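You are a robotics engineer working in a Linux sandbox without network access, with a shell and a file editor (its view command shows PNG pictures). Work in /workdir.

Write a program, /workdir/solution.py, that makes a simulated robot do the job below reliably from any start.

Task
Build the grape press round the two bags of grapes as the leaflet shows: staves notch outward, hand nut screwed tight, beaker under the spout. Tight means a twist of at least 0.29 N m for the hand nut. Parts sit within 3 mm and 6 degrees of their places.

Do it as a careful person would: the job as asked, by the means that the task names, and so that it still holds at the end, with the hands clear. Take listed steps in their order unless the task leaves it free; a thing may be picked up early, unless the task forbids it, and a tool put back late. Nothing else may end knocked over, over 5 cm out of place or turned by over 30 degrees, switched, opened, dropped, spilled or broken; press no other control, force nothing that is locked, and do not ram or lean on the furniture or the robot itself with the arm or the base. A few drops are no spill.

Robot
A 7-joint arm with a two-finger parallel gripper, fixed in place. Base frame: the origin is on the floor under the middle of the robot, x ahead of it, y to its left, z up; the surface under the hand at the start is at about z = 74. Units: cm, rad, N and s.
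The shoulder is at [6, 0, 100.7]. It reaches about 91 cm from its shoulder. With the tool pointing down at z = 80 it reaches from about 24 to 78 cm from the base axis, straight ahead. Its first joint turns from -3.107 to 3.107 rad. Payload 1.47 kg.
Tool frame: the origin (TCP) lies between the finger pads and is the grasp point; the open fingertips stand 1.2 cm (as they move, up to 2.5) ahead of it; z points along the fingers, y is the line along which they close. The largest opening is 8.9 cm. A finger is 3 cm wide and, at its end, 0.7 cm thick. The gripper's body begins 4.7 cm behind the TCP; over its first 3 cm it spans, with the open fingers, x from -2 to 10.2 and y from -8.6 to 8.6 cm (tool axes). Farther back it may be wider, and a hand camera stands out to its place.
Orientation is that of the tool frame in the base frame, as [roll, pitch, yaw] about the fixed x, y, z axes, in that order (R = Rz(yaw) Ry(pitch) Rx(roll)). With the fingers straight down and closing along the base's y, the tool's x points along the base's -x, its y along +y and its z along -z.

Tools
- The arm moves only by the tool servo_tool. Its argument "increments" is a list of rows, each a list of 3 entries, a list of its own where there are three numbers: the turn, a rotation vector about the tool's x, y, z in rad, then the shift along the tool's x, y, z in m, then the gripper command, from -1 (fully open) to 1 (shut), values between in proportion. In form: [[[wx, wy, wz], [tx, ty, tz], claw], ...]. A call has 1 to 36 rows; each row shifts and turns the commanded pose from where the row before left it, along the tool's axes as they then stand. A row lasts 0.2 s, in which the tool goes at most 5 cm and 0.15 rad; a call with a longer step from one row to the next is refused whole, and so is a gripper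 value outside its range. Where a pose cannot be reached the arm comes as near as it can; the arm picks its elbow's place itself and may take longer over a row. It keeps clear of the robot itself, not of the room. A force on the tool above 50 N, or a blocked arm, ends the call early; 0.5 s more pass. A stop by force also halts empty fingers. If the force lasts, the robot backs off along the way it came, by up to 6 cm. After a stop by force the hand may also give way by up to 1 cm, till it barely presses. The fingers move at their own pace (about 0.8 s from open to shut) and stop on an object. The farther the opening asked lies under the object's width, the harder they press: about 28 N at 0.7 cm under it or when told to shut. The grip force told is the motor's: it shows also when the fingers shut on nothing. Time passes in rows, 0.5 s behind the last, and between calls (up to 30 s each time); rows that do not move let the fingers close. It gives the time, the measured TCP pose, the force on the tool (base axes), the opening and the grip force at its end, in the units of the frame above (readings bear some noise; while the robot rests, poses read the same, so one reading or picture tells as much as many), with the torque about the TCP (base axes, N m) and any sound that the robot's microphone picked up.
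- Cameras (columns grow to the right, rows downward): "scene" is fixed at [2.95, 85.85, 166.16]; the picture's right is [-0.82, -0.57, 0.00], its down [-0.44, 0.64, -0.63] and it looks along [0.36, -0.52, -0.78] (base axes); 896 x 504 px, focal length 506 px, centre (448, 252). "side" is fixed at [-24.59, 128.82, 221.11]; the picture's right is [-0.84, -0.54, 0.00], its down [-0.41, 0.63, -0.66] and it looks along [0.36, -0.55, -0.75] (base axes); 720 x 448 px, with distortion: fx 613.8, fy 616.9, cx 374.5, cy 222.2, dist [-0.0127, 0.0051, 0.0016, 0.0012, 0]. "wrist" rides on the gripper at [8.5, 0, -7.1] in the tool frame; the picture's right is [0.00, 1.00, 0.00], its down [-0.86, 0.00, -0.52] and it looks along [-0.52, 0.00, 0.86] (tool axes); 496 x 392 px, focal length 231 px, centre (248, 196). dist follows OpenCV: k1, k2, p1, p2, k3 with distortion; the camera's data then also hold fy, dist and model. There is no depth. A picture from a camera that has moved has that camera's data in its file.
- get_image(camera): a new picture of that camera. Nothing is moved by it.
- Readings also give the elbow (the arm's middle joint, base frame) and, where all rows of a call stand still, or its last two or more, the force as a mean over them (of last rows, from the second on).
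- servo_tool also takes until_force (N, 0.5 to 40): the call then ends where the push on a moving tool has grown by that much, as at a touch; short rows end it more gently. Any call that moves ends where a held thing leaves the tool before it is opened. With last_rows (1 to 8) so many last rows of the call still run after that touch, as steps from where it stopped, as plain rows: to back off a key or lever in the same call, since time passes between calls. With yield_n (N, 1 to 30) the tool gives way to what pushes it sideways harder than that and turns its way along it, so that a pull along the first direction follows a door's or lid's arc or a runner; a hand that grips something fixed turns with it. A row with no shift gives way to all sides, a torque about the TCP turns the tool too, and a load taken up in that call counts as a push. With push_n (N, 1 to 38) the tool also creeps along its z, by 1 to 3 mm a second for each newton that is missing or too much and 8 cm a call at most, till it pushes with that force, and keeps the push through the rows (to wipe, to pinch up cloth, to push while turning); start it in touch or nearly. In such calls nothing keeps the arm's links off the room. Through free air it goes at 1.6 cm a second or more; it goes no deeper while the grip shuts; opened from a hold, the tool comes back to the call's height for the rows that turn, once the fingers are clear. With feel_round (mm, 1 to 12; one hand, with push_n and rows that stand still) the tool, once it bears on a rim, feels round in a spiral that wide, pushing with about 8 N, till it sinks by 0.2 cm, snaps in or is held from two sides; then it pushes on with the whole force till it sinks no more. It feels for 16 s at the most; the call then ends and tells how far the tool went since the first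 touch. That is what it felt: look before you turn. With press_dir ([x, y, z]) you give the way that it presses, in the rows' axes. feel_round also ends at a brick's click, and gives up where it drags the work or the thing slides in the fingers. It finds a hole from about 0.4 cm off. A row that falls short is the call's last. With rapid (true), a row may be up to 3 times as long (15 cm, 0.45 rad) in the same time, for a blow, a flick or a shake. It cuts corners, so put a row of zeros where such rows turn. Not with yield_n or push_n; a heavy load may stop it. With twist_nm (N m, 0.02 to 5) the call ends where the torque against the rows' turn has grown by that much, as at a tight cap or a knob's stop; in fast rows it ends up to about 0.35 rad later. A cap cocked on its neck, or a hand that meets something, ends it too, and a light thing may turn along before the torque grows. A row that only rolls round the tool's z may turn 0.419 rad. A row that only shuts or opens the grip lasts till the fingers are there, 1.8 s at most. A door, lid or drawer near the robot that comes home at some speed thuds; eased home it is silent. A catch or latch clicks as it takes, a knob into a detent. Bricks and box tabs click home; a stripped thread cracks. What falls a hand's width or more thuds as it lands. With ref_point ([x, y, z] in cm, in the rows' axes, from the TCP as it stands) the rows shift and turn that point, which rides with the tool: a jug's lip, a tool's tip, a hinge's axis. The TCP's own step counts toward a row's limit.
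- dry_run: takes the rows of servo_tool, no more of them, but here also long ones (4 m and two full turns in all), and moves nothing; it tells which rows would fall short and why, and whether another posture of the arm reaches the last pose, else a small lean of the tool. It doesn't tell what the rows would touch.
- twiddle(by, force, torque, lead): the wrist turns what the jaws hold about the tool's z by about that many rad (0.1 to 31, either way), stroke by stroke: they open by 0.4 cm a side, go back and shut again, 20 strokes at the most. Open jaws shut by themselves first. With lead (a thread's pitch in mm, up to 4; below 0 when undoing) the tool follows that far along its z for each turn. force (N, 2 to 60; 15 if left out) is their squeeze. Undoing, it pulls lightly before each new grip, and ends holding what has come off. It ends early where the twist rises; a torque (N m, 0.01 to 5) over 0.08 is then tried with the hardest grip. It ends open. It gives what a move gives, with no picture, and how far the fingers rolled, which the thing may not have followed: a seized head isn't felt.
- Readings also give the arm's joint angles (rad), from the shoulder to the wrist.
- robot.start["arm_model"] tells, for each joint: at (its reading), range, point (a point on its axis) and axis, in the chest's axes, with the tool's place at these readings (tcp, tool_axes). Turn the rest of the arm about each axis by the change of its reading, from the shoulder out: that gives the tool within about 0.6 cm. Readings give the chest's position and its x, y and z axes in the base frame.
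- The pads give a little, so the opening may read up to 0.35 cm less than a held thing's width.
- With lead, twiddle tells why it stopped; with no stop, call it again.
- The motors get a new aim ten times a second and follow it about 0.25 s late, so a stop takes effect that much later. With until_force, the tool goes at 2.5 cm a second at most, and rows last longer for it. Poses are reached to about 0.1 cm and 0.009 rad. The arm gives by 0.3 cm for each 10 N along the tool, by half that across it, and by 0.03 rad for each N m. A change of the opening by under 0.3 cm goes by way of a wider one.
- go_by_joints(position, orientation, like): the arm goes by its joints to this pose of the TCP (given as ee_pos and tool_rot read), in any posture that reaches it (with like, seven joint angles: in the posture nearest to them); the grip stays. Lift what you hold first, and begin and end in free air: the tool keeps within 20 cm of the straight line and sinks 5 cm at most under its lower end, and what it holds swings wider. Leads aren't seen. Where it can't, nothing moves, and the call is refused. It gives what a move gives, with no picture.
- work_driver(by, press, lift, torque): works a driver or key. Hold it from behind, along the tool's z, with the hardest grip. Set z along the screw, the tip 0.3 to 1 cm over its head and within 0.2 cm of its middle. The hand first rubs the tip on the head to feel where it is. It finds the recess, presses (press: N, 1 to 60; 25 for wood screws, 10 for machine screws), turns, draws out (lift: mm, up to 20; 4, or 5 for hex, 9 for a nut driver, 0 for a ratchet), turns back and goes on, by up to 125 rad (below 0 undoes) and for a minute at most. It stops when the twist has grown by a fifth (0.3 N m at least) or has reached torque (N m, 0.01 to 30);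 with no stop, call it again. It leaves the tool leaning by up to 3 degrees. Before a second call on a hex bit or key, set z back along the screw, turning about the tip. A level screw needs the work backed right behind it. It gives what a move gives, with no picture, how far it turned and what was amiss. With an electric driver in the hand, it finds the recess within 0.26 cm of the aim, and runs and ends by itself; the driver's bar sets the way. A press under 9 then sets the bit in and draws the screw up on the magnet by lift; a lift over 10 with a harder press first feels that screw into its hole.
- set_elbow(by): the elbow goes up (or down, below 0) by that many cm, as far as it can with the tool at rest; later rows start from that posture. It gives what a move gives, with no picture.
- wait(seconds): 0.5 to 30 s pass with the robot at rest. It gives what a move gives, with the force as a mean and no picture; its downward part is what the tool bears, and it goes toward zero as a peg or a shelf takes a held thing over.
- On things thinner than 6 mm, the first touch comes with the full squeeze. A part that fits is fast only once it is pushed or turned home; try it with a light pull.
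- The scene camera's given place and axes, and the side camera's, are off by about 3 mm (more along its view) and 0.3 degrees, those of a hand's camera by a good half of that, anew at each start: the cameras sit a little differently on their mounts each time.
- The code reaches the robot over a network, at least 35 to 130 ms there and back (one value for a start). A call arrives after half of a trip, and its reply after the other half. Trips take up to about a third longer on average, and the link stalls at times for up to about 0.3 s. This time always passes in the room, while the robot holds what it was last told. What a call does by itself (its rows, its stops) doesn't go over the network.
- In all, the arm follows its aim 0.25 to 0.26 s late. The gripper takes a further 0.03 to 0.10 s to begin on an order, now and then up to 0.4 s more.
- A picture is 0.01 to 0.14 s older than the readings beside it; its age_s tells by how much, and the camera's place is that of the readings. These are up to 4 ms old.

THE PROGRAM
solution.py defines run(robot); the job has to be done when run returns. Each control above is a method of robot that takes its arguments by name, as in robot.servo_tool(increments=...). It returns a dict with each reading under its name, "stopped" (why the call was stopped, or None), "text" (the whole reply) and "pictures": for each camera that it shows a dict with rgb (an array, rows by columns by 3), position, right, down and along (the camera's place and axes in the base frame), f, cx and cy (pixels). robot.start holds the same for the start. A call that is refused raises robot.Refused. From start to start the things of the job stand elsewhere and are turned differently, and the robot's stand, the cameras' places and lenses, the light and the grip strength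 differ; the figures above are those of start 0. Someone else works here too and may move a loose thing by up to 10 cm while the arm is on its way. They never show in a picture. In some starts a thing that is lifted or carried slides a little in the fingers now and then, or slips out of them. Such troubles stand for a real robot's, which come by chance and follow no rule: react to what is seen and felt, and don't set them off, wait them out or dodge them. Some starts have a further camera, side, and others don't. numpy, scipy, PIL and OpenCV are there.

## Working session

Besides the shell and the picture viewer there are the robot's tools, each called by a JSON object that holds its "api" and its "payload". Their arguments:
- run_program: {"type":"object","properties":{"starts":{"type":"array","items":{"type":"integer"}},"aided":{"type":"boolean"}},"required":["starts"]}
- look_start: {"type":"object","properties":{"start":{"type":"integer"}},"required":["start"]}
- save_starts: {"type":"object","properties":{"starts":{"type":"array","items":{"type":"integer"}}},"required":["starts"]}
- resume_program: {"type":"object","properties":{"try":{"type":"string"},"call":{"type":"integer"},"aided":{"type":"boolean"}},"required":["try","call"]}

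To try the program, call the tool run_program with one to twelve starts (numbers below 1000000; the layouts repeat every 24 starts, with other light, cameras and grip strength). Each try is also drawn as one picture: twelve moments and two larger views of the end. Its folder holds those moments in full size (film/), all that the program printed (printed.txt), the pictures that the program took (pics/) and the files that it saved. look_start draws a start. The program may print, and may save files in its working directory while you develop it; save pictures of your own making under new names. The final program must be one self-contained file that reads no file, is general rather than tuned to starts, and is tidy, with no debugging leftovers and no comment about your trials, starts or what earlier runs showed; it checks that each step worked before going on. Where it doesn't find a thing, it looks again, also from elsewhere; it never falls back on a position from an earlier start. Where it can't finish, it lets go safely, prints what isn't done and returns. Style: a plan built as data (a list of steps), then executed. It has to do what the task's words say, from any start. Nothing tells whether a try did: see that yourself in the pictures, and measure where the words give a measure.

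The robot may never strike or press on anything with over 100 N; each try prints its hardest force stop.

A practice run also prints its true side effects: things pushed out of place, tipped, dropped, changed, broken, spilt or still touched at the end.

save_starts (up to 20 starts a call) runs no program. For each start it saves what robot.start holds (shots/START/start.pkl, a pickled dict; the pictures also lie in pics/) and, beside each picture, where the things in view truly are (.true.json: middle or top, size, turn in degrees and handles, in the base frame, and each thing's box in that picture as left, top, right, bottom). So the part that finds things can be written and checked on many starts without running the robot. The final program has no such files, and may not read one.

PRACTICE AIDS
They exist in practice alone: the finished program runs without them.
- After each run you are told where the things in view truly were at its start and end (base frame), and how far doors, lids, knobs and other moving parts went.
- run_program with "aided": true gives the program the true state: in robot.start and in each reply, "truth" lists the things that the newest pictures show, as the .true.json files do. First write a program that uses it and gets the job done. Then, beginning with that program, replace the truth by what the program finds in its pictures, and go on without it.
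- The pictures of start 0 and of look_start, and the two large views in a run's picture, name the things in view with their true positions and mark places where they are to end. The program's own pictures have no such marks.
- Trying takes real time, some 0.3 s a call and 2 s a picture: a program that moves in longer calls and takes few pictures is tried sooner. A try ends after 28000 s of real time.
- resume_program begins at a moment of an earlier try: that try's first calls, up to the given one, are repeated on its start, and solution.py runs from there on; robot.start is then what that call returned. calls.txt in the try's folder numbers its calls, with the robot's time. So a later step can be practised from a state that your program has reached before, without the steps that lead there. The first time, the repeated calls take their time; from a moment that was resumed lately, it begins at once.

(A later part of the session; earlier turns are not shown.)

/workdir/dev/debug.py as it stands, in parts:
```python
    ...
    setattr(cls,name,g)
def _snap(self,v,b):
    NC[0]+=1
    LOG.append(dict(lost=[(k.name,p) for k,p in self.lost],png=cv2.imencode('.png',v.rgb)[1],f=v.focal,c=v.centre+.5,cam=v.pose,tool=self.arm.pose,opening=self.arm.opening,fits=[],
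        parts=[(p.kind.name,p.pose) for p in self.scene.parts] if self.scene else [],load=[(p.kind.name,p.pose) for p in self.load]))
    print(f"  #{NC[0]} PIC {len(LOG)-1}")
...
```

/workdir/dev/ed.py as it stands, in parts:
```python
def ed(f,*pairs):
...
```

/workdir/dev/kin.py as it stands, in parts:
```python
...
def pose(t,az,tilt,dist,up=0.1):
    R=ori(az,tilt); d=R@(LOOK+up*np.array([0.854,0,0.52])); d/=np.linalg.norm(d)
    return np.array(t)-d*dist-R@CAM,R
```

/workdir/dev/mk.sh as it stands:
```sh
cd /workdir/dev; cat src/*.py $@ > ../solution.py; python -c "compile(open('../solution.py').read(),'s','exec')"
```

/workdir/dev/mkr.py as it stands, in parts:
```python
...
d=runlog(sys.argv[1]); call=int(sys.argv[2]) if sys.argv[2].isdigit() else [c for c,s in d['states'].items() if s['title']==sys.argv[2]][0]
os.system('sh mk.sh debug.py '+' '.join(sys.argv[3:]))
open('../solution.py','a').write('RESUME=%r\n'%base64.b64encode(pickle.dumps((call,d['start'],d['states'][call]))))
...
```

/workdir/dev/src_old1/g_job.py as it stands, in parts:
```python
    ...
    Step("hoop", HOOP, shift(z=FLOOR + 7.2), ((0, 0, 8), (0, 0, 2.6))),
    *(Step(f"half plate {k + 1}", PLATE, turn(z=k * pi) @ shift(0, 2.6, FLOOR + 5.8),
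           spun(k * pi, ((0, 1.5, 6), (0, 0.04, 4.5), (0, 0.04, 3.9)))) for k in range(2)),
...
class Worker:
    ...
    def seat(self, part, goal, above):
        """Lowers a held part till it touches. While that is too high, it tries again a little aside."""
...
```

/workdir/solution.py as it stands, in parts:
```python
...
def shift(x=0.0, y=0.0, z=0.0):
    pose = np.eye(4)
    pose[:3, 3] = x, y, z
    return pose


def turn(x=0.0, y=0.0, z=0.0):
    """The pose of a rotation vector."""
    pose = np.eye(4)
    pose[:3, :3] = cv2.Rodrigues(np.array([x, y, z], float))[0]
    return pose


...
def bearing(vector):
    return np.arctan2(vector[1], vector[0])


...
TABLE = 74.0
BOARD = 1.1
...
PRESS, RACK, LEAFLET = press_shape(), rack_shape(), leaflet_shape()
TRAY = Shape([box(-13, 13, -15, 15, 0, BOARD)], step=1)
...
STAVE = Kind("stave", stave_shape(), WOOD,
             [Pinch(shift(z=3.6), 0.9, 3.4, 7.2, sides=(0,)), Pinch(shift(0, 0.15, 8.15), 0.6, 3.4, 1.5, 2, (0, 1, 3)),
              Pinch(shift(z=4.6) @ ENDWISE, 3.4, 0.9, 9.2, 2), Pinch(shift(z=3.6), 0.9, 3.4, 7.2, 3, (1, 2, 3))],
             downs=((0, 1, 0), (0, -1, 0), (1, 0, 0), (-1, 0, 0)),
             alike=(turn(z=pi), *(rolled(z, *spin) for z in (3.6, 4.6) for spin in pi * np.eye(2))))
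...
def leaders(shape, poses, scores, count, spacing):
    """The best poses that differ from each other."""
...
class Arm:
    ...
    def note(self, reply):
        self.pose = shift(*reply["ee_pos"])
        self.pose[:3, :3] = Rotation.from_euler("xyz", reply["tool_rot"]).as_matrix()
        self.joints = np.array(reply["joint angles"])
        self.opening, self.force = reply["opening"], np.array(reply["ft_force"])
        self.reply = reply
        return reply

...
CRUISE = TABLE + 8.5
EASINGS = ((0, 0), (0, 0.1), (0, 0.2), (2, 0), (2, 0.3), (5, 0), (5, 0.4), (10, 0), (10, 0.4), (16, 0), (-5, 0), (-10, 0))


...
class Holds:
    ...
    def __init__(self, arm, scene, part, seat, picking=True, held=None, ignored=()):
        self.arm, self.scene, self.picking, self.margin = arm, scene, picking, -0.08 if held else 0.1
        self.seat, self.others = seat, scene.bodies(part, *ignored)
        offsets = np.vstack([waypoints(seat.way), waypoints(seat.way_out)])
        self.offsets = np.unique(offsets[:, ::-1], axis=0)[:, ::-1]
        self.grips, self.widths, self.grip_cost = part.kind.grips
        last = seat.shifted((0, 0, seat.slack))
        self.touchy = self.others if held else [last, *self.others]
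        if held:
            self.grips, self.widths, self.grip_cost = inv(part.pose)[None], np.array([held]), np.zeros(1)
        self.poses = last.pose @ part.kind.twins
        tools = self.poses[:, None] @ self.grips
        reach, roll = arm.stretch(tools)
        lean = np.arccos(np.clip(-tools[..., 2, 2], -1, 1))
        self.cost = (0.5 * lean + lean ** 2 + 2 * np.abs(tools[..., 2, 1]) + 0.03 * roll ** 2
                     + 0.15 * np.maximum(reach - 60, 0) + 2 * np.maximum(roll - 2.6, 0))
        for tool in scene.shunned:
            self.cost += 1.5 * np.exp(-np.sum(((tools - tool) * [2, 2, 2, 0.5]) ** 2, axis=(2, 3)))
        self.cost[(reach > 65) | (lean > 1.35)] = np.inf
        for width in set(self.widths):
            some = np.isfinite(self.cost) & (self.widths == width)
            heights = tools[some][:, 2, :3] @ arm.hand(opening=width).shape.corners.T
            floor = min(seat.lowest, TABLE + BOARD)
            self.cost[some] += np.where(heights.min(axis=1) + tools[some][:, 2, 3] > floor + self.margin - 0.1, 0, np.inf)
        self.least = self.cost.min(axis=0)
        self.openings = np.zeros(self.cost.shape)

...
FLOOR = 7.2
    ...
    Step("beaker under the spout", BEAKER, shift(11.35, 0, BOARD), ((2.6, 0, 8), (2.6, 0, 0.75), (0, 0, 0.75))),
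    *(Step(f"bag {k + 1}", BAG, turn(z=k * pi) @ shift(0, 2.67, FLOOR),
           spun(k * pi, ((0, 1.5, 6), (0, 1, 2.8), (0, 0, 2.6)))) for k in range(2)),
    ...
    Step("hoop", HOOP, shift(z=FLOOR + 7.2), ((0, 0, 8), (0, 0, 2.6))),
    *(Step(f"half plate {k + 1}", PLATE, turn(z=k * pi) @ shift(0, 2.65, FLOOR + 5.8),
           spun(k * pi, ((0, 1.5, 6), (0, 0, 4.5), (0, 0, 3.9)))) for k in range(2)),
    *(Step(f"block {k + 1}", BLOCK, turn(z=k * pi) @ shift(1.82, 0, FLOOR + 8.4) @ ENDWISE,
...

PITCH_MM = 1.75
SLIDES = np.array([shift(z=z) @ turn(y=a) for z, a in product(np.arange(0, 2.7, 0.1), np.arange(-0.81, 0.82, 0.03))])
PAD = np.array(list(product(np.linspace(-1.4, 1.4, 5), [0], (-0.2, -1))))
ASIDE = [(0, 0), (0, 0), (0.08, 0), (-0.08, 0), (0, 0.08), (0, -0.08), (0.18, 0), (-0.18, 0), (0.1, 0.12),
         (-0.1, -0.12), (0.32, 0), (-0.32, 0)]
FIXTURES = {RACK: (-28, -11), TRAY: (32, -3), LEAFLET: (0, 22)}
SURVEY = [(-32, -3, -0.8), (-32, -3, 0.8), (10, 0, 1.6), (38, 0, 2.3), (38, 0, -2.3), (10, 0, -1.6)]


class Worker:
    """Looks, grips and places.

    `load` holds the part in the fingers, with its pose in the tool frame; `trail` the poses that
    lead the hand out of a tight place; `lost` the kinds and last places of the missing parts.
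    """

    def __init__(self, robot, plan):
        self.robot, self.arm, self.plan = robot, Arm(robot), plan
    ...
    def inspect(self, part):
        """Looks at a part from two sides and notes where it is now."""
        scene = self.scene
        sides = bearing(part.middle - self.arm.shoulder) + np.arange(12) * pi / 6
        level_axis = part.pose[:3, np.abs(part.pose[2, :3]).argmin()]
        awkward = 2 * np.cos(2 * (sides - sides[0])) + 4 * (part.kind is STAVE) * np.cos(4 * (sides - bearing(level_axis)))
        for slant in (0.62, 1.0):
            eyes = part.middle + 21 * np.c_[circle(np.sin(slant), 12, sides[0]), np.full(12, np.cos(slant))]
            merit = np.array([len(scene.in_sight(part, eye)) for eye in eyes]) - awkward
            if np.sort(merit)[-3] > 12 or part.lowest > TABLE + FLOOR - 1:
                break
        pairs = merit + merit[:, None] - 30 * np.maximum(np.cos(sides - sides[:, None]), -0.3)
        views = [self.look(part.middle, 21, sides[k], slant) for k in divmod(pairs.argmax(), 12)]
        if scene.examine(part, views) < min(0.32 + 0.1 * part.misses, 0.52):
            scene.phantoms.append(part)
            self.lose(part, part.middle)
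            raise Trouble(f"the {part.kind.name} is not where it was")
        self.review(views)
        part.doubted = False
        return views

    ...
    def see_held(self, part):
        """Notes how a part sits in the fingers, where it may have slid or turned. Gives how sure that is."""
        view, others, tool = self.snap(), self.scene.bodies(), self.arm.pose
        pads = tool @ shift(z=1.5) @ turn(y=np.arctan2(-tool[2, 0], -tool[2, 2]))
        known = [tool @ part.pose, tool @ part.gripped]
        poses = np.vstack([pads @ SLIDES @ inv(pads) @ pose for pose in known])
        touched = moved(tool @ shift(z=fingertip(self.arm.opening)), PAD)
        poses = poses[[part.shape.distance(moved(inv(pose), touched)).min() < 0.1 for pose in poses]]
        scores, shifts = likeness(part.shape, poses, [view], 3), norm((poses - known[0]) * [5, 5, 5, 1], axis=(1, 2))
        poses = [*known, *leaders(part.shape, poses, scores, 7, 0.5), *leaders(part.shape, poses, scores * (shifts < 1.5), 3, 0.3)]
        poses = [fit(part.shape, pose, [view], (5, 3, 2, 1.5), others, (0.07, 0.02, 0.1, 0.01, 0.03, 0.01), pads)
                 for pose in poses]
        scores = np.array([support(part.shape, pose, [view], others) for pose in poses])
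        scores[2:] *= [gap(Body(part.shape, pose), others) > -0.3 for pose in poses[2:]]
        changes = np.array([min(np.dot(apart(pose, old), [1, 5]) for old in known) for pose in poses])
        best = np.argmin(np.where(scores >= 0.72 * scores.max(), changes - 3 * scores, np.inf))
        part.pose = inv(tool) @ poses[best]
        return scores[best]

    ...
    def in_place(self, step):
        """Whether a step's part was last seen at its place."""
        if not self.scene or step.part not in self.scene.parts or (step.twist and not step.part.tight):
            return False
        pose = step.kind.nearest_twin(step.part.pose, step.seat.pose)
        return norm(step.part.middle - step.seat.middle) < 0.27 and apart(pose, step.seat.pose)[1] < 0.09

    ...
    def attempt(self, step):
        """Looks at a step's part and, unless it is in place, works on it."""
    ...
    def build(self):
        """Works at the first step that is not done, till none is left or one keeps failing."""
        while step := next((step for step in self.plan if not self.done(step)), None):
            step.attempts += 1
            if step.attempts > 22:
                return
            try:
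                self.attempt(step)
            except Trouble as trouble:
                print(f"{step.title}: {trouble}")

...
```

```bash
cd /workdir/dev; export OMP_NUM_THREADS=1 OPENBLAS_NUM_THREADS=1; cp -r src src_old6; cat ed.py; python - <<'EOF'
from ed import ed
ed('g_job','shift(0, 2.67, FLOOR)','shift(0, 2.63, FLOOR)','shift(0, 2.65, FLOOR + 5.8)','shift(0, 2.6, FLOOR + 5.8)',
 '((0, 1.5, 6), (0, 0, 4.5), (0, 0, 3.9))','((0, 1.5, 6), (0, 0.05, 4.5), (0, 0, 3.9))','< 0.27 and apart','< 0.25 and apart')
ed('e_arm','''        self.opening, self.force = reply["opening"], np.array(reply["ft_force"])
        self.reply = reply
''','''        self.opening = reply["opening"]
''')
s=open('debug.py').read()
if "def _note" not in s:
    s=s.replace("def _snap(self","def _note(self,r,b,reply): self.reply=reply; self.force=np.array(reply['ft_force'])\nwrapm(Arm,'note',_note)\ndef _snap(self")
    open('debug.py','w').write(s)
EOF
sh mk.sh; awk 'length>120{print FILENAME":"FNR": "length}' src/*.py; python - <<'EOF'
import ast,collections,re
src=open('/workdir/solution.py').read();t=ast.parse(src)
loads=collections.Counter(n.id for n in ast.walk(t) if isinstance(n,ast.Name) and isinstance(n.ctx,ast.Load))
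aloads=collections.Counter(n.attr for n in ast.walk(t) if isinstance(n,ast.Attribute) and isinstance(n.ctx,ast.Load))
for n in t.body:
    names=[]
    if isinstance(n,(ast.FunctionDef,ast.ClassDef)): names=[n.name]
    elif isinstance(n,(ast.Import,ast.ImportFrom)): names=[a.asname or a.name for a in n.names]
    elif isinstance(n,ast.Assign): names=[x.id for tt in n.targets for x in ast.walk(tt) if isinstance(x,ast.Name)]
    for x in names:
        if not loads[x]: print('unused',x)
    if isinstance(n,ast.ClassDef):
        for m in n.body:
            if isinstance(m,ast.FunctionDef) and not aloads[m.name] and not m.name.startswith('__'): print('unused method',n.name,m.name)
for a in {n.attr for n in ast.walk(t) if isinstance(n,ast.Attribute) and isinstance(n.ctx,ast.Store)}:
    if not aloads[a]: print('unused attr',a)
for f in ast.walk(t):
    if isinstance(f,ast.FunctionDef):
        l={n.id for n in ast.walk(f) if isinstance(n,ast.Name) and isinstance(n.ctx,ast.Load)}
        s={n.id for n in ast.walk(f) if isinstance(n,ast.Name) and isinstance(n.ctx,ast.Store)}|{a.arg for a in f.args.args}
        if s-l-{'_'}: print(f.name,s-l-{'_'})
EOF
```

```text
def ed(f,*pairs):
    p='/workdir/dev/src/'+f+'.py' if '.' not in f else '/workdir/dev/'+f;s=open(p).read()
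    for a,b in zip(pairs[::2],pairs[1::2]):
        if isinstance(a,tuple):
            i=s.index(a[0]);j=s.index(a[1],i+1) if a[1] else len(s);s=s[:i]+b+s[j:]
        else:
            assert s.count(a)==1,(s.count(a),a);s=s.replace(a,b)
    open(p,'w').write(s)
src/f_plan.py:6: 122
src/f_plan.py:61: 122
src/g_job.py:208: 123
src/g_job.py:330: 131
```

```bash
cd /workdir/dev; export OMP_NUM_THREADS=1 OPENBLAS_NUM_THREADS=1; python - <<'EOF'
from ed import ed
ed('f_plan','''EASINGS = ((0, 0), (0, 0.1), (0, 0.2), (2, 0), (2, 0.3), (5, 0), (5, 0.4), (10, 0), (10, 0.4), (16, 0), (-5, 0), (-10, 0))
''','''# Ways to bring a pose within reach: so far toward the robot, with so much lean.
EASINGS = ((0, 0), (0, 0.1), (0, 0.2), (2, 0), (2, 0.3), (5, 0), (5, 0.4), (10, 0), (10, 0.4), (16, 0),
           (-5, 0), (-10, 0))
''',
'''            floor = min(seat.lowest, TABLE + BOARD)
            self.cost[some] += np.where(heights.min(axis=1) + tools[some][:, 2, 3] > floor + self.margin - 0.1, 0, np.inf)
''','''            floor = min(seat.lowest, TABLE + BOARD) + self.margin - 0.1
            self.cost[some] += np.where(heights.min(axis=1) + tools[some][:, 2, 3] > floor, 0, np.inf)
''')
ed('g_job','''        level_axis = part.pose[:3, np.abs(part.pose[2, :3]).argmin()]
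        awkward = 2 * np.cos(2 * (sides - sides[0])) + 4 * (part.kind is STAVE) * np.cos(4 * (sides - bearing(level_axis)))
''','''        square_on = bearing(part.pose[:3, np.abs(part.pose[2, :3]).argmin()])
        awkward = 2 * np.cos(2 * (sides - sides[0])) + 4 * (part.kind is STAVE) * np.cos(4 * (sides - square_on))
''',
'''        poses = [*known, *leaders(part.shape, poses, scores, 7, 0.5), *leaders(part.shape, poses, scores * (shifts < 1.5), 3, 0.3)]
''','''        poses = [*known, *leaders(part.shape, poses, scores, 7, 0.5),
                 *leaders(part.shape, poses, scores * (shifts < 1.5), 3, 0.3)]
''',
('PITCH_MM = 1.75','class Worker:'),'''PITCH_MM = 1.75
# How a part may slide and swivel between the pads, and points on a pad.
SLIDES = np.array([shift(z=z) @ turn(y=a) for z, a in product(np.arange(0, 2.7, 0.1), np.arange(-0.81, 0.82, 0.03))])
PAD = np.array(list(product(np.linspace(-1.4, 1.4, 5), [0], (-0.2, -1))))
# The offsets that are tried in turn while a part catches at a rim.
ASIDE = [(0, 0), (0, 0), (0.08, 0), (-0.08, 0), (0, 0.08), (0, -0.08), (0.18, 0), (-0.18, 0), (0.1, 0.12),
         (-0.1, -0.12), (0.32, 0), (-0.32, 0)]
# In the press's frame: the middle of the area where each fixture is sought, and the points of the bench
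# that are looked at, each with the side to look from.
FIXTURES = {RACK: (-28, -11), TRAY: (32, -3), LEAFLET: (0, 22)}
SURVEY = [(-32, -3, -0.8), (-32, -3, 0.8), (10, 0, 1.6), (38, 0, 2.3), (38, 0, -2.3), (10, 0, -1.6)]
# A fit or a search that comes up empty is a setback like any other.
SETBACKS = (Trouble, ValueError, IndexError)


''',
'''                self.attempt(step)
            except Trouble as trouble:''','''                self.attempt(step)
            except SETBACKS as trouble:''',
'''                break
            except Trouble as trouble:''','''                break
            except SETBACKS as trouble:''')
EOF
sh mk.sh; awk 'length>120{print FILENAME":"FNR": "length}' src/*.py; time python mock.py 26 2>&1 | tail -5; wc ../solution.py
```

```text
start 26
The press is built and the hand nut is tight.
26 calls 447 cpu 59
  2097  12797 103461 ../solution.py
real	0m59.178s
user	0m57.881s
sys	0m0.232s
```

{"api": "run_program", "payload": {"starts": [100,101,102,103,104,105,106,107,108,109,110,111], "aided": false}}

```text
start 100: the program ran to its end; ended at 1403 s after 603 calls; force stops 0; side effects: none; picture: runs/030_start100/film.png
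truly, at the start (base frame, cm): juice beaker middle [19.4, -46.0, 77.4], turned -78.0 degrees; bag of grapes middle [47.3, -65.0, 76.9], turned -16.0 degrees; half round plate middle [40.5, -43.3, 76.4], turned -55.0 degrees; press block middle [29.7, -29.7, 75.1], turned -141.0 degrees; bag of grapes middle [64.4, -41.3, 76.9], turned 51.0 degrees; half round plate middle [25.1, -54.7, 76.2], turned -60.0 degrees; press block middle [32.4, -47.1, 76.2], turned -6.0 degrees; basket stave middle [76.4, 7.1, 79.7], turned -138.0 degrees; basket stave middle [71.8, 3.0, 79.7], turned -138.0 degrees; basket stave middle [67.2, -1.2, 79.7], turned -138.0 degrees; basket stave middle [62.6, -5.3, 79.7], turned -138.0 degrees; basket stave middle [80.6, 2.5, 79.7], turned -138.0 degrees; basket stave middle [76.0, -1.6, 79.7], turned -138.0 degrees; basket stave middle [71.3, -5.8, 79.7], turned -138.0 degrees; basket stave middle [66.7, -9.9, 79.7], turned -138.0 degrees; basket hoop middle [92.0, -8.1, 75.8], turned -7.0 degrees
truly, at the end (base frame, cm): juice beaker middle [51.5, -35.5, 77.5], turned -127.0 degrees; bag of grapes middle [57.7, -25.6, 84.1], turned 43.0 degrees; half round plate middle [61.6, -29.3, 88.3], turned -135.0 degrees; press block middle [58.4, -28.6, 90.7], turned -45.0 degrees; bag of grapes middle [61.6, -29.3, 84.1], turned -134.0 degrees; half round plate middle [57.7, -25.5, 88.3], turned 45.0 degrees; press block middle [60.9, -26.0, 90.7], turned 135.0 degrees; basket stave middle [59.6, -21.9, 85.8], turned -180.0 degrees; basket stave middle [65.0, -27.4, 85.8], turned 90.0 degrees; basket stave middle [59.6, -32.8, 85.8], turned 0.0 degrees; basket stave middle [54.2, -27.3, 85.8], turned -90.0 degrees; basket stave middle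 [63.4, -23.5, 85.8], turned 135.0 degrees; basket stave middle [63.5, -31.2, 85.8], turned 45.0 degrees; basket stave middle [55.7, -31.2, 85.8], turned -45.0 degrees; basket stave middle [55.7, -23.5, 85.8], turned -135.0 degrees; basket hoop middle [59.6, -27.4, 89.2], turned 45.0 degrees
The press is built and the hand nut is tight.

start 101: the program did not end by itself; ended at 38 s after 23 calls; force stops 0; side effects: none; picture: runs/030_start101/film.png
truly, at the start (base frame, cm): juice beaker middle [40.3, 9.5, 77.4], turned -71.0 degrees; bag of grapes middle [67.8, -2.2, 76.9], turned 17.0 degrees; half round plate middle [53.9, 7.0, 76.4], turned -90.0 degrees; press block middle [59.8, -3.8, 76.2], turned 95.0 degrees; bag of grapes middle [53.2, -15.2, 76.9], turned 19.0 degrees; half round plate middle [53.9, -5.4, 76.4], turned -90.0 degrees; press block middle [66.6, -10.3, 75.1], turned -110.0 degrees; basket stave middle [36.7, 67.1, 79.7], turned -83.0 degrees; basket stave middle [37.5, 61.0, 79.7], turned -83.0 degrees; basket stave middle [38.2, 54.8, 79.7], turned -83.0 degrees; basket stave middle [38.9, 48.7, 79.7], turned -83.0 degrees; basket stave middle [42.9, 67.9, 79.7], turned -83.0 degrees; basket stave middle [43.6, 61.7, 79.7], turned -83.0 degrees; basket stave middle [44.3, 55.5, 79.7], turned -83.0 degrees; basket stave middle [45.1, 49.4, 79.7], turned -83.0 degrees; basket hoop middle [54.5, 68.4, 75.9], turned 119.0 degrees
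truly, at the end (base frame, cm): juice beaker middle [40.3, 9.5, 77.4], turned -71.0 degrees; bag of grapes middle [67.8, -2.2, 76.9], turned 17.0 degrees; half round plate middle [53.9, 7.0, 76.4], turned -90.0 degrees; press block middle [59.8, -3.8, 76.2], turned 95.0 degrees; bag of grapes middle [53.2, -15.2, 76.9], turned 19.0 degrees; half round plate middle [53.9, -5.4, 76.4], turned -90.0 degrees; press block middle [66.6, -10.3, 75.1], turned -110.0 degrees; basket stave middle [36.7, 67.1, 79.7], turned -83.0 degrees; basket stave middle [37.5, 61.0, 79.7], turned -83.0 degrees; basket stave middle [38.2, 54.8, 79.7], turned -83.0 degrees; basket stave middle [38.9, 48.7, 79.7], turned -83.0 degrees; basket stave middle [42.9, 67.9, 79.7], turned -83.0 degrees; basket stave middle [43.6, 61.7, 79.7], turned -83.0 degrees; basket stave middle [44.3, 55.5, 79.7], turned -83.0 degrees; basket stave middle [45.1, 49.4, 79.7], turned -83.0 degrees; basket hoop middle [54.5, 68.4, 75.9], turned 119.0 degrees

start 102: the program ran to its end; ended at 1392 s after 624 calls; force stops 0; side effects: none; picture: runs/030_start102/film.png
truly, at the start (base frame, cm): juice beaker middle [10.8, -33.8, 76.8], turned -15.0 degrees; bag of grapes middle [38.3, -60.0, 76.9], turned 94.0 degrees; half round plate middle [28.3, -22.3, 75.3], turned -54.0 degrees; press block middle [19.9, -49.4, 76.2], turned -163.0 degrees; bag of grapes middle [49.2, -42.4, 76.9], turned -122.0 degrees; half round plate middle [14.8, -57.6, 75.8], turned 159.0 degrees; press block middle [6.4, -49.9, 75.1], turned 103.0 degrees; basket stave middle [64.5, 14.5, 79.7], turned -131.0 degrees; basket stave middle [60.4, 9.9, 79.7], turned -131.0 degrees; basket stave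 middle [56.3, 5.2, 79.7], turned -131.0 degrees; basket stave middle [52.3, 0.5, 79.7], turned -131.0 degrees; basket stave middle [69.2, 10.4, 79.7], turned -131.0 degrees; basket stave middle [65.1, 5.8, 79.7], turned -131.0 degrees; basket stave middle [61.0, 1.1, 79.7], turned -131.0 degrees; basket stave middle [56.9, -3.5, 79.7], turned -131.0 degrees; basket hoop middle [67.7, -8.5, 75.9], turned 33.0 degrees
truly, at the end (base frame, cm): juice beaker middle [41.0, -32.0, 77.5], turned -95.0 degrees; bag of grapes middle [47.1, -21.9, 84.1], turned 46.0 degrees; half round plate middle [51.0, -26.0, 88.3], turned -135.0 degrees; press block middle [47.8, -25.1, 90.7], turned -45.0 degrees; bag of grapes middle [50.9, -25.8, 84.1], turned -135.0 degrees; half round plate middle [47.1, -22.0, 88.3], turned 45.0 degrees; press block middle [50.3, -22.6, 90.7], turned -45.0 degrees; basket stave middle [49.0, -18.4, 85.8], turned -180.0 degrees; basket stave middle [54.4, -23.8, 85.8], turned 90.0 degrees; basket stave middle [49.0, -29.3, 85.8], turned 0.0 degrees; basket stave middle [43.6, -23.8, 85.8], turned -90.0 degrees; basket stave middle [52.8, -20.0, 85.8], turned 135.0 degrees; basket stave middle [52.9, -27.7, 85.8], turned 45.0 degrees; basket stave middle [45.1, -27.7, 85.8], turned -45.0 degrees; basket stave middle [45.1, -20.0, 85.8], turned -135.0 degrees; basket hoop middle [49.0, -23.9, 89.2], turned 45.0 degrees
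block 2: the part slipped out of the fingers
The press is built and the hand nut is tight.

start 103: the program ran to its end; ended at 1312 s after 587 calls; force stops 0; side effects: none; picture: runs/030_start103/film.png
truly, at the start (base frame, cm): juice beaker middle [23.6, -58.4, 76.8], turned -91.0 degrees; bag of grapes middle [36.8, -33.4, 78.0], turned 31.0 degrees; half round plate middle [55.0, -43.5, 75.3], turned 30.0 degrees; press block middle [30.8, -64.6, 75.1], turned -32.0 degrees; bag of grapes middle [38.1, -43.9, 78.0], turned -141.0 degrees; half round plate middle [11.3, -50.5, 75.3], turned -179.0 degrees; press block middle [38.4, -59.1, 76.2], turned 65.0 degrees; basket stave middle [71.7, 9.7, 79.7], turned -136.0 degrees; basket stave middle [67.3, 5.4, 79.7], turned -136.0 degrees; basket stave middle [62.8, 1.1, 79.7], turned -136.0 degrees; basket stave middle [58.3, -3.2, 79.7], turned -136.0 degrees; basket stave middle [76.0, 5.2, 79.7], turned -136.0 degrees; basket stave middle [71.6, 0.9, 79.7], turned -136.0 degrees; basket stave middle [67.1, -3.4, 79.7], turned -136.0 degrees; basket stave middle [62.6, -7.7, 79.7], turned -136.0 degrees; basket hoop middle [74.4, -16.2, 75.9], turned 143.0 degrees
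truly, at the end (base frame, cm): juice beaker middle [48.1, -31.9, 77.5], turned -72.0 degrees; bag of grapes middle [58.0, -25.8, 84.1], turned -137.0 degrees; half round plate middle [58.1, -25.9, 88.3], turned -135.0 degrees; press block middle [57.4, -22.5, 90.7], turned 135.0 degrees; bag of grapes middle [54.2, -21.9, 84.1], turned 46.0 degrees; half round plate middle [54.1, -21.8, 88.3], turned 45.0 degrees; press block middle [54.8, -25.1, 90.7], turned 135.0 degrees; basket stave middle [56.1, -18.4, 85.8], turned -180.0 degrees; basket stave middle [61.5, -23.8, 85.8], turned 90.0 degrees; basket stave middle [56.1, -29.3, 85.8], turned 0.0 degrees; basket stave middle [50.6, -23.9, 85.8], turned -90.0 degrees; basket stave middle [59.9, -20.0, 85.8], turned 135.0 degrees; basket stave middle [59.9, -27.7, 85.8], turned 45.0 degrees; basket stave middle [52.2, -27.7, 85.8], turned -45.0 degrees; basket stave middle [52.2, -20.0, 85.8], turned -135.0 degrees; basket hoop middle [56.1, -23.8, 89.2], turned -135.0 degrees
The press is built and the hand nut is tight.

start 104: the program ran to its end; ended at 1387 s after 630 calls; force stops 0; side effects: none; picture: runs/030_start104/film.png
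truly, at the start (base frame, cm): juice beaker middle [37.4, -23.5, 76.3], turned 125.0 degrees; bag of grapes middle [65.7, 11.4, 76.9], turned 102.0 degrees; half round plate middle [53.9, 2.0, 76.4], turned -90.0 degrees; press block middle [66.6, -11.6, 75.1], turned 92.0 degrees; bag of grapes middle [55.4, -21.1, 76.9], turned 170.0 degrees; half round plate middle [47.2, 1.8, 76.4], turned -93.0 degrees; press block middle [37.3, 14.1, 75.1], turned -167.0 degrees; basket stave middle [37.8, 64.4, 79.7], turned -87.0 degrees; basket stave middle [38.1, 58.2, 79.7], turned -87.0 degrees; basket stave middle [38.5, 52.0, 79.7], turned -87.0 degrees; basket stave middle [38.9, 45.8, 79.7], turned -87.0 degrees; basket stave middle [43.9, 64.7, 79.7], turned -87.0 degrees; basket stave middle [44.3, 58.6, 79.7], turned -87.0 degrees; basket stave middle [44.7, 52.4, 79.7], turned -87.0 degrees; basket stave middle [45.1, 46.2, 79.7], turned -87.0 degrees; basket hoop middle [62.2, 59.9, 75.9], turned -74.0 degrees
truly, at the end (base frame, cm): juice beaker middle [51.6, 16.4, 77.5], turned 90.0 degrees; bag of grapes middle [54.3, 27.9, 84.1], turned -89.0 degrees; half round plate middle [54.4, 27.8, 88.3], turned -90.0 degrees; press block middle [51.5, 29.8, 90.7], turned -180.0 degrees; bag of grapes middle [48.9, 27.7, 84.1], turned 89.0 degrees; half round plate middle [48.8, 27.8, 88.3], turned 90.0 degrees; press block middle [51.5, 26.2, 90.7], turned 180.0 degrees; basket stave middle [47.6, 31.7, 85.8], turned -135.0 degrees; basket stave middle [55.3, 31.7, 85.8], turned 135.0 degrees; basket stave middle [55.4, 24.0, 85.8], turned 45.0 degrees; basket stave middle [47.6, 24.0, 85.8], turned -45.0 degrees; basket stave middle [51.5, 33.3, 85.8],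 turned 180.0 degrees; basket stave middle [56.9, 27.8, 85.8], turned 90.0 degrees; basket stave middle [51.5, 22.4, 85.8], turned 0.0 degrees; basket stave middle [46.1, 27.9, 85.8], turned -90.0 degrees; basket hoop middle [51.5, 27.8, 89.2], turned -90.0 degrees
The press is built and the hand nut is tight.

start 105: the program ran to its end; ended at 1526 s after 694 calls; force stops 0; side effects: none; picture: runs/030_start105/film.png
truly, at the start (base frame, cm): juice beaker middle [33.9, -36.1, 77.4], turned 0.0 degrees; bag of grapes middle [45.1, -27.9, 76.7], turned -39.0 degrees; half round plate middle [25.3, -20.9, 76.4], turned -128.0 degrees; press block middle [26.0, -10.6, 75.1], turned -161.0 degrees; bag of grapes middle [40.3, -49.4, 76.9], turned 136.0 degrees; half round plate middle [22.2, -40.6, 76.4], turned 0.0 degrees; press block middle [44.7, -39.8, 76.0], turned 141.0 degrees; basket stave middle [70.1, 24.1, 79.7], turned -141.0 degrees; basket stave middle [65.3, 20.2, 79.7], turned -141.0 degrees; basket stave middle [60.5, 16.3, 79.7], turned -141.0 degrees; basket stave middle [55.7, 12.4, 79.7], turned -141.0 degrees; basket stave middle [74.0, 19.3, 79.7], turned -141.0 degrees; basket stave middle [69.2, 15.4, 79.7], turned -141.0 degrees; basket stave middle [64.4, 11.5, 79.7], turned -141.0 degrees; basket stave middle [59.6, 7.6, 79.7], turned -141.0 degrees; basket hoop middle [71.1, -2.2, 75.9], turned 37.0 degrees
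truly, at the end (base frame, cm): juice beaker middle [44.4, -21.4, 77.5], turned -69.0 degrees; bag of grapes middle [54.4, -15.2, 84.1], turned -138.0 degrees; half round plate middle [54.5, -15.2, 88.3], turned -135.0 degrees; press block middle [53.9, -11.9, 90.7], turned -45.0 degrees; bag of grapes middle [50.7, -11.3, 84.1], turned 46.0 degrees; half round plate middle [50.7, -11.3, 88.3], turned 45.0 degrees; press block middle [51.3, -14.5, 90.7], turned 135.0 degrees; basket stave middle [52.5, -7.8, 85.8], turned 180.0 degrees; basket stave middle [58.0, -13.3, 85.8], turned 90.0 degrees; basket stave middle [52.6, -18.7, 85.8], turned 0.0 degrees; basket stave middle [47.1, -13.3, 85.8], turned -90.0 degrees; basket stave middle [56.4, -9.4, 85.8], turned 135.0 degrees; basket stave middle [56.4, -17.1, 85.8], turned 45.0 degrees; basket stave middle [48.7, -17.1, 85.8], turned -45.0 degrees; basket stave middle [48.7, -9.4, 85.8], turned -135.0 degrees; basket hoop middle [52.6, -13.2, 89.2], turned 45.0 degrees
The press is built and the hand nut is tight.

start 106: the program ran to its end; ended at 1721 s after 770 calls; force stops 0; side effects: none; picture: runs/030_start106/film.png
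truly, at the start (base frame, cm): juice beaker middle [31.9, -26.6, 76.3], turned -46.0 degrees; bag of grapes middle [18.6, -58.7, 76.9], turned -30.0 degrees; half round plate middle [42.9, -65.5, 75.3], turned 63.0 degrees; press block middle [46.4, -38.9, 75.1], turned -41.0 degrees; bag of grapes middle [60.1, -45.7, 76.9], turned 45.0 degrees; half round plate middle [21.0, -45.8, 76.4], turned -113.0 degrees; press block middle [27.1, -53.7, 76.2], turned -135.0 degrees; basket stave middle [74.4, 8.0, 79.7], turned -129.0 degrees; basket stave middle [70.5, 3.2, 79.7], turned -129.0 degrees; basket stave middle [66.6, -1.7, 79.7], turned -129.0 degrees; basket stave middle [62.8, -6.5, 79.7], turned -129.0 degrees; basket stave middle [79.2, 4.1, 79.7], turned -129.0 degrees; basket stave middle [75.4, -0.7, 79.7], turned -129.0 degrees; basket stave middle [71.5, -5.6, 79.7], turned -129.0 degrees; basket stave middle [67.6, -10.4, 79.7], turned -129.0 degrees; basket hoop middle [91.1, -2.4, 75.9], turned 58.0 degrees
truly, at the end (base frame, cm): juice beaker middle [51.5, -35.4, 77.5], turned -119.0 degrees; bag of grapes middle [57.8, -25.5, 84.1], turned 46.0 degrees; half round plate middle [61.5, -29.4, 88.3], turned -135.0 degrees; press block middle [58.3, -28.7, 90.7], turned 135.0 degrees; bag of grapes middle [61.5, -29.4, 84.1], turned -138.0 degrees; half round plate middle [57.7, -25.3, 88.3], turned 45.0 degrees; press block middle [61.0, -26.1, 90.7], turned -45.0 degrees; basket stave middle [59.6, -21.9, 85.8], turned 180.0 degrees; basket stave middle [65.0, -27.4, 85.8], turned 90.0 degrees; basket stave middle [59.6, -32.8, 85.8], turned 0.0 degrees; basket stave middle [54.2, -27.4, 85.8], turned -90.0 degrees; basket stave middle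 [63.5, -23.6, 85.8], turned 135.0 degrees; basket stave middle [63.5, -31.3, 85.8], turned 45.0 degrees; basket stave middle [55.8, -31.2, 85.8], turned -45.0 degrees; basket stave middle [55.7, -23.5, 85.8], turned -135.0 degrees; basket hoop middle [59.6, -27.3, 89.2], turned 45.0 degrees
bag 1: the part slipped out of the fingers
The press is built and the hand nut is tight.

start 107: the program ran to its end; ended at 1447 s after 672 calls; force stops 0; side effects: none; picture: runs/030_start107/film.png
truly, at the start (base frame, cm): juice beaker middle [62.7, 7.4, 76.9], turned 23.0 degrees; bag of grapes middle [32.5, 23.4, 76.9], turned 24.0 degrees; half round plate middle [77.8, 25.2, 75.3], turned -47.0 degrees; press block middle [23.9, 30.3, 75.1], turned -20.0 degrees; bag of grapes middle [60.5, 32.7, 78.0], turned 154.0 degrees; half round plate middle [59.8, 17.4, 76.4], turned -126.0 degrees; press block middle [71.9, 31.1, 75.7], turned -153.0 degrees; basket stave middle [-1.1, 59.0, 79.7], turned -34.0 degrees; basket stave middle [4.0, 55.5, 79.7], turned -34.0 degrees; basket stave middle [9.1, 52.0, 79.7], turned -34.0 degrees; basket stave middle [14.3, 48.6, 79.7], turned -34.0 degrees; basket stave middle [2.3, 64.1, 79.7], turned -34.0 degrees; basket stave middle [7.5, 60.6, 79.7], turned -34.0 degrees; basket stave middle [12.6, 57.2, 79.7], turned -34.0 degrees; basket stave middle [17.7, 53.7, 79.7], turned -34.0 degrees; basket hoop middle [22.8, 66.3, 75.9], turned -29.0 degrees
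truly, at the end (base frame, cm): juice beaker middle [42.4, 37.4, 77.5], turned 36.0 degrees; bag of grapes middle [36.4, 47.4, 84.1], turned -46.0 degrees; half round plate middle [32.4, 43.6, 88.3], turned 135.0 degrees; press block middle [35.9, 44.1, 90.7], turned 50.0 degrees; bag of grapes middle [32.5, 43.6, 84.1], turned 137.0 degrees; half round plate middle [36.5, 47.6, 88.3], turned -45.0 degrees; press block middle [33.1, 46.8, 90.7], turned -135.0 degrees; basket stave middle [29.0, 45.5, 85.8], turned -90.0 degrees; basket stave middle [34.5, 50.9, 85.8], turned -180.0 degrees; basket stave middle [39.9, 45.5, 85.8], turned 90.0 degrees; basket stave middle [34.4, 40.0, 85.8], turned 0.0 degrees; basket stave middle [30.6, 49.3, 85.8], turned -135.0 degrees; basket stave middle [38.3, 49.4, 85.8], turned 135.0 degrees; basket stave middle [38.3, 41.6, 85.8], turned 45.0 degrees; basket stave middle [30.6, 41.6, 85.8], turned -45.0 degrees; basket hoop middle [34.4, 45.5, 89.2], turned 135.0 degrees
block 1: the block has moved
block 1: the block is not where it was
disc: the part slipped out of the fingers
The press is built and the hand nut is tight.

start 108: the program ran to its end; ended at 1564 s after 664 calls; force stops 0; side effects: none; picture: runs/030_start108/film.png
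truly, at the start (base frame, cm): juice beaker middle [26.8, -16.4, 76.3], turned -46.0 degrees; bag of grapes middle [59.6, -19.5, 78.0], turned 53.0 degrees; half round plate middle [51.6, 4.0, 76.4], turned 171.0 degrees; press block middle [63.5, -6.8, 75.1], turned 83.0 degrees; bag of grapes middle [33.7, -28.3, 76.9], turned 144.0 degrees; half round plate middle [49.8, -14.6, 76.4], turned -88.0 degrees; press block middle [40.2, -18.0, 76.2], turned -106.0 degrees; basket stave middle [34.5, 62.8, 79.7], turned -107.0 degrees; basket stave middle [32.7, 56.9, 79.7], turned -107.0 degrees; basket stave middle [31.0, 50.9, 79.7], turned -107.0 degrees; basket stave middle [29.2, 45.0, 79.7], turned -107.0 degrees; basket stave middle [40.4, 61.1, 79.7], turned -107.0 degrees; basket stave middle [38.7, 55.1, 79.7], turned -107.0 degrees; basket stave middle [36.9, 49.2, 79.7], turned -107.0 degrees; basket stave middle [35.1, 43.2, 79.7], turned -107.0 degrees; basket hoop middle [56.4, 55.6, 75.9], turned -61.0 degrees
truly, at the end (base frame, cm): juice beaker middle [46.5, 11.4, 77.5], turned -85.0 degrees; bag of grapes middle [49.3, 22.7, 84.1], turned -93.0 degrees; half round plate middle [49.3, 22.8, 88.3], turned -90.0 degrees; press block middle [46.5, 21.0, 90.7], turned 179.0 degrees; bag of grapes middle [43.8, 22.9, 84.1], turned 91.0 degrees; half round plate middle [43.8, 22.9, 88.3], turned 90.0 degrees; press block middle [46.6, 24.7, 90.7], turned 0.0 degrees; basket stave middle [42.7, 26.6, 85.8], turned -135.0 degrees; basket stave middle [50.3, 26.6, 85.8], turned 135.0 degrees; basket stave middle [50.3, 18.9, 85.8], turned 45.0 degrees; basket stave middle [42.6, 19.0, 85.8], turned -45.0 degrees; basket stave middle [46.5, 28.3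, 85.8], turned -180.0 degrees; basket stave middle [51.9, 22.8, 85.8], turned 90.0 degrees; basket stave middle [46.5, 17.4, 85.8], turned 0.0 degrees; basket stave middle [41.1, 22.8, 85.8], turned -90.0 degrees; basket hoop middle [46.6, 22.8, 89.2], turned -90.0 degrees
bag 2: the bag has moved
bag 2: the bag is not where it was
The press is built and the hand nut is tight.

start 109: the program ran to its end; ended at 1379 s after 585 calls; force stops 0; side effects: none; picture: runs/030_start109/film.png
truly, at the start (base frame, cm): juice beaker middle [37.4, -24.2, 76.9], turned 94.0 degrees; bag of grapes middle [59.4, -6.9, 78.0], turned 94.0 degrees; half round plate middle [32.5, 5.2, 75.9], turned -111.0 degrees; press block middle [43.9, 0.5, 76.2], turned 65.0 degrees; bag of grapes middle [37.5, -12.9, 78.0], turned 56.0 degrees; half round plate middle [69.6, -6.1, 75.3], turned -22.0 degrees; press block middle [63.0, 7.7, 75.7], turned 86.0 degrees; basket stave middle [39.5, 63.8, 79.7], turned -103.0 degrees; basket stave middle [38.1, 57.7, 79.7], turned -103.0 degrees; basket stave middle [36.8, 51.7, 79.7], turned -103.0 degrees; basket stave middle [35.4, 45.6, 79.7], turned -103.0 degrees; basket stave middle [45.6, 62.4, 79.7], turned -103.0 degrees; basket stave middle [44.2, 56.3, 79.7], turned -103.0 degrees; basket stave middle [42.8, 50.3, 79.7], turned -103.0 degrees; basket stave middle [41.4, 44.2, 79.7], turned -103.0 degrees; basket hoop middle [55.4, 47.5, 75.9], turned -121.0 degrees
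truly, at the end (base frame, cm): juice beaker middle [51.6, 11.4, 77.5], turned 108.0 degrees; bag of grapes middle [54.3, 22.9, 84.1], turned -91.0 degrees; half round plate middle [54.3, 22.9, 88.3], turned -90.0 degrees; press block middle [51.6, 24.7, 90.7], turned -180.0 degrees; bag of grapes middle [48.9, 22.8, 84.1], turned 91.0 degrees; half round plate middle [48.8, 22.8, 88.3], turned 90.0 degrees; press block middle [51.6, 21.0, 90.7], turned 179.0 degrees; basket stave middle [47.6, 26.7, 85.8], turned -135.0 degrees; basket stave middle [55.3, 26.7, 85.8], turned 135.0 degrees; basket stave middle [55.3, 19.0, 85.8], turned 45.0 degrees; basket stave middle [47.6, 19.0, 85.8], turned -45.0 degrees; basket stave middle [51.5, 28.3, 85.8], turned -180.0 degrees; basket stave middle [56.9, 22.8, 85.8], turned 90.0 degrees; basket stave middle [51.5, 17.4, 85.8], turned 0.0 degrees; basket stave middle [46.1, 22.9, 85.8], turned -90.0 degrees; basket hoop middle [51.6, 22.8, 89.2], turned -90.0 degrees
The press is built and the hand nut is tight.

start 110: the program ran to its end; ended at 1430 s after 618 calls; force stops 0; side effects: none; picture: runs/030_start110/film.png
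truly, at the start (base frame, cm): juice beaker middle [48.6, -4.2, 77.4], turned -84.0 degrees; bag of grapes middle [34.7, -8.5, 78.0], turned 3.0 degrees; half round plate middle [52.7, -16.7, 75.3], turned -43.0 degrees; press block middle [41.8, 11.9, 76.2], turned -114.0 degrees; bag of grapes middle [57.9, 1.5, 78.0], turned 131.0 degrees; half round plate middle [69.4, -2.0, 75.3], turned -70.0 degrees; press block middle [63.6, 20.8, 75.1], turned 87.0 degrees; basket stave middle [38.1, 67.8, 79.7], turned -88.0 degrees; basket stave middle [38.3, 61.6, 79.7], turned -88.0 degrees; basket stave middle [38.4, 55.4, 79.7], turned -88.0 degrees; basket stave middle [38.6, 49.2, 79.7], turned -88.0 degrees; basket stave middle [44.3, 67.9, 79.7], turned -88.0 degrees; basket stave middle [44.5, 61.7, 79.7], turned -88.0 degrees; basket stave middle [44.6, 55.5, 79.7], turned -88.0 degrees; basket stave middle [44.8, 49.4, 79.7], turned -88.0 degrees; basket hoop middle [64.6, 61.7, 75.9], turned 27.0 degrees
truly, at the end (base frame, cm): juice beaker middle [51.6, 21.4, 77.5], turned -153.0 degrees; bag of grapes middle [48.8, 32.9, 84.1], turned 91.0 degrees; half round plate middle [48.8, 32.9, 88.3], turned 90.0 degrees; press block middle [51.4, 34.7, 90.7], turned 0.0 degrees; bag of grapes middle [54.3, 32.8, 84.1], turned -89.0 degrees; half round plate middle [54.4, 32.8, 88.3], turned -90.0 degrees; press block middle [51.6, 31.1, 90.7], turned 180.0 degrees; basket stave middle [47.7, 36.7, 85.8], turned -135.0 degrees; basket stave middle [55.3, 36.7, 85.8], turned 135.0 degrees; basket stave middle [55.3, 29.0, 85.8], turned 45.0 degrees; basket stave middle [47.6, 29.0, 85.8], turned -45.0 degrees; basket stave middle [51.5, 38.2, 85.8], turned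 -180.0 degrees; basket stave middle [56.9, 32.8, 85.8], turned 90.0 degrees; basket stave middle [51.5, 27.4, 85.8], turned 0.0 degrees; basket stave middle [46.0, 32.8, 85.8], turned -90.0 degrees; basket hoop middle [51.5, 32.7, 89.2], turned 90.0 degrees
The press is built and the hand nut is tight.

start 111: the program ran to its end; ended at 1345 s after 599 calls; force stops 0; side effects: none; picture: runs/030_start111/film.png
truly, at the start (base frame, cm): juice beaker middle [27.8, -24.0, 76.3], turned -54.0 degrees; bag of grapes middle [58.7, -40.1, 76.9], turned -122.0 degrees; half round plate middle [36.0, -47.3, 76.4], turned -135.0 degrees; press block middle [41.9, -14.9, 75.1], turned -11.0 degrees; bag of grapes middle [38.0, -54.6, 78.0], turned 62.0 degrees; half round plate middle [22.1, -50.5, 76.4], turned 42.0 degrees; press block middle [13.3, -58.0, 75.1], turned 73.0 degrees; basket stave middle [68.7, 6.8, 79.7], turned -138.0 degrees; basket stave middle [64.1, 2.6, 79.7], turned -138.0 degrees; basket stave middle [59.4, -1.5, 79.7], turned -138.0 degrees; basket stave middle [54.8, -5.6, 79.7], turned -138.0 degrees; basket stave middle [72.8, 2.1, 79.7], turned -138.0 degrees; basket stave middle [68.2, -2.0, 79.7], turned -138.0 degrees; basket stave middle [63.6, -6.1, 79.7], turned -138.0 degrees; basket stave middle [59.0, -10.3, 79.7], turned -138.0 degrees; basket hoop middle [79.8, -8.8, 75.9], turned 23.0 degrees
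truly, at the end (base frame, cm): juice beaker middle [44.5, -35.4, 77.5], turned -129.0 degrees; bag of grapes middle [54.5, -29.3, 84.1], turned -132.0 degrees; half round plate middle [54.5, -29.4, 88.3], turned -134.0 degrees; press block middle [51.5, -28.6, 90.7], turned 135.0 degrees; bag of grapes middle [50.7, -25.4, 84.1], turned 45.0 degrees; half round plate middle [50.7, -25.5, 88.3], turned 45.0 degrees; press block middle [53.8, -26.1, 90.7], turned 135.0 degrees; basket stave middle [52.6, -21.9, 85.8], turned 180.0 degrees; basket stave middle [58.0, -27.4, 85.8], turned 90.0 degrees; basket stave middle [52.6, -32.8, 85.8], turned 0.0 degrees; basket stave middle [47.1, -27.4, 85.8], turned -90.0 degrees; basket stave middle [56.4, -23.5, 85.8], turned 135.0 degrees; basket stave middle [56.4, -31.2, 85.8], turned 45.0 degrees; basket stave middle [48.7, -31.3, 85.8], turned -45.0 degrees; basket stave middle [48.7, -23.5, 85.8], turned -135.0 degrees; basket hoop middle [52.6, -27.4, 89.2], turned 45.0 degrees
The press is built and the hand nut is tight.
```

```bash
cd /workdir/runs/030_start101; ls -la . pics | head -50; cat printed.txt; tail -5 calls.txt; dmesg 2>/dev/null | tail -20; free -m; cat /sys/fs/cgroup/memory.events /sys/fs/cgroup/memory.max /sys/fs/cgroup/memory.peak 2>/dev/null; ps aux --sort=-rss | head
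```

```text
.:
total 1516
drwxr-xr-x   4 agent agent    4096 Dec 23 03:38 .
drwxr-xr-x 122 agent agent    4096 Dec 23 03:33 ..
-rw-r--r--   1 agent agent     478 Jan  1  1970 calls.txt
drwxr-xr-x   2 agent agent    4096 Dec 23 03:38 film
-rw-r--r--   1 agent agent 1421941 Jan  1  1970 film.png
drwxr-xr-x   2 agent agent    4096 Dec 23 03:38 pics
-rw-r--r--   1 agent agent       0 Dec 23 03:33 printed.txt
-rw-r--r--   1 agent agent  103461 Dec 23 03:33 solution.py

pics:
total 4340
drwxr-xr-x 2 agent agent   4096 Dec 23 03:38 .
drwxr-xr-x 4 agent agent   4096 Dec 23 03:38 ..
-rw-r--r-- 1 agent agent    197 Jan  1  1970 000_scene.json
-rw-r--r-- 1 agent agent 664033 Jan  1  1970 000_scene.png
-rw-r--r-- 1 agent agent    274 Jan  1  1970 000_side.json
-rw-r--r-- 1 agent agent 474288 Jan  1  1970 000_side.png
-rw-r--r-- 1 agent agent    192 Jan  1  1970 000_wrist.json
-rw-r--r-- 1 agent agent 253667 Jan  1  1970 000_wrist.png
-rw-r--r-- 1 agent agent    194 Jan  1  1970 003_wrist.json
-rw-r--r-- 1 agent agent 276773 Jan  1  1970 003_wrist.png
-rw-r--r-- 1 agent agent    196 Jan  1  1970 005_wrist.json
-rw-r--r-- 1 agent agent 282483 Jan  1  1970 005_wrist.png
-rw-r--r-- 1 agent agent    197 Jan  1  1970 008_wrist.json
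-rw-r--r-- 1 agent agent 270689 Jan  1  1970 008_wrist.png
-rw-r--r-- 1 agent agent    197 Jan  1  1970 010_wrist.json
-rw-r--r-- 1 agent agent 263521 Jan  1  1970 010_wrist.png
-rw-r--r-- 1 agent agent    194 Jan  1  1970 013_wrist.json
-rw-r--r-- 1 agent agent 275667 Jan  1  1970 013_wrist.png
-rw-r--r-- 1 agent agent    196 Jan  1  1970 016_wrist.json
-rw-r--r-- 1 agent agent 255091 Jan  1  1970 016_wrist.png
-rw-r--r-- 1 agent agent    198 Jan  1  1970 018_wrist.json
-rw-r--r-- 1 agent agent 274207 Jan  1  1970 018_wrist.png
-rw-r--r-- 1 agent agent    198 Jan  1  1970 021_wrist.json
-rw-r--r-- 1 agent agent 268293 Jan  1  1970 021_wrist.png
-rw-r--r-- 1 agent agent    199 Jan  1  1970 023_wrist.json
-rw-r--r-- 1 agent agent 262602 Jan  1  1970 023_wrist.png
-rw-r--r-- 1 agent agent    196 Jan  1  1970 026_wrist.json
-rw-r--r-- 1 agent agent 263458 Jan  1  1970 026_wrist.png
-rw-r--r-- 1 agent agent    196 Jan  1  1970 028_wrist.json
-rw-r--r-- 1 agent agent 263847 Jan  1  1970 028_wrist.png
19 32.6 s get_image
20 36.0 s go_by_joints
21 36.1 s get_image
22 37.6 s go_by_joints
23 37.7 s get_image
               total        used        free      shared  buff/cache   available
Mem:            3984         384        3541          13         303        3600
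Swap:              0           0           0
USER       PID %CPU %MEM    VSZ   RSS TTY      STAT START   TIME COMMAND
root         1  0.4  0.3  68384 15188 ?        S<Ll Dec22   4:21 /process_api --firecracker-init --addr 0.0.0.0:2024 --max-ws-buffer-size 32768 --block-local-connections --log-vsock-port 5002 --control-vsock-port 5001 --listen-vsock-port 2024 --tcp-readiness-only --auth-required
agent    20002  0.0  0.1   7112  4224 ?        R    04:11   0:00 ps aux --sort=-rss
agent      444  0.0  0.0   6080  3340 ?        Ss   Dec22   0:00 bash /dev/fd/3
agent    19990  0.0  0.0   6080  3332 ?        S    04:11   0:00 bash /dev/fd/3
agent    20003  0.0  0.0   7696  3220 ?        S    04:11   0:00 head
agent    19991  0.0  0.0   5820  2844 ?        S    04:11   0:00 bash /dev/fd/3
root         2  0.0  0.0      0     0 ?        S    Dec22   0:00 [kthreadd]
```

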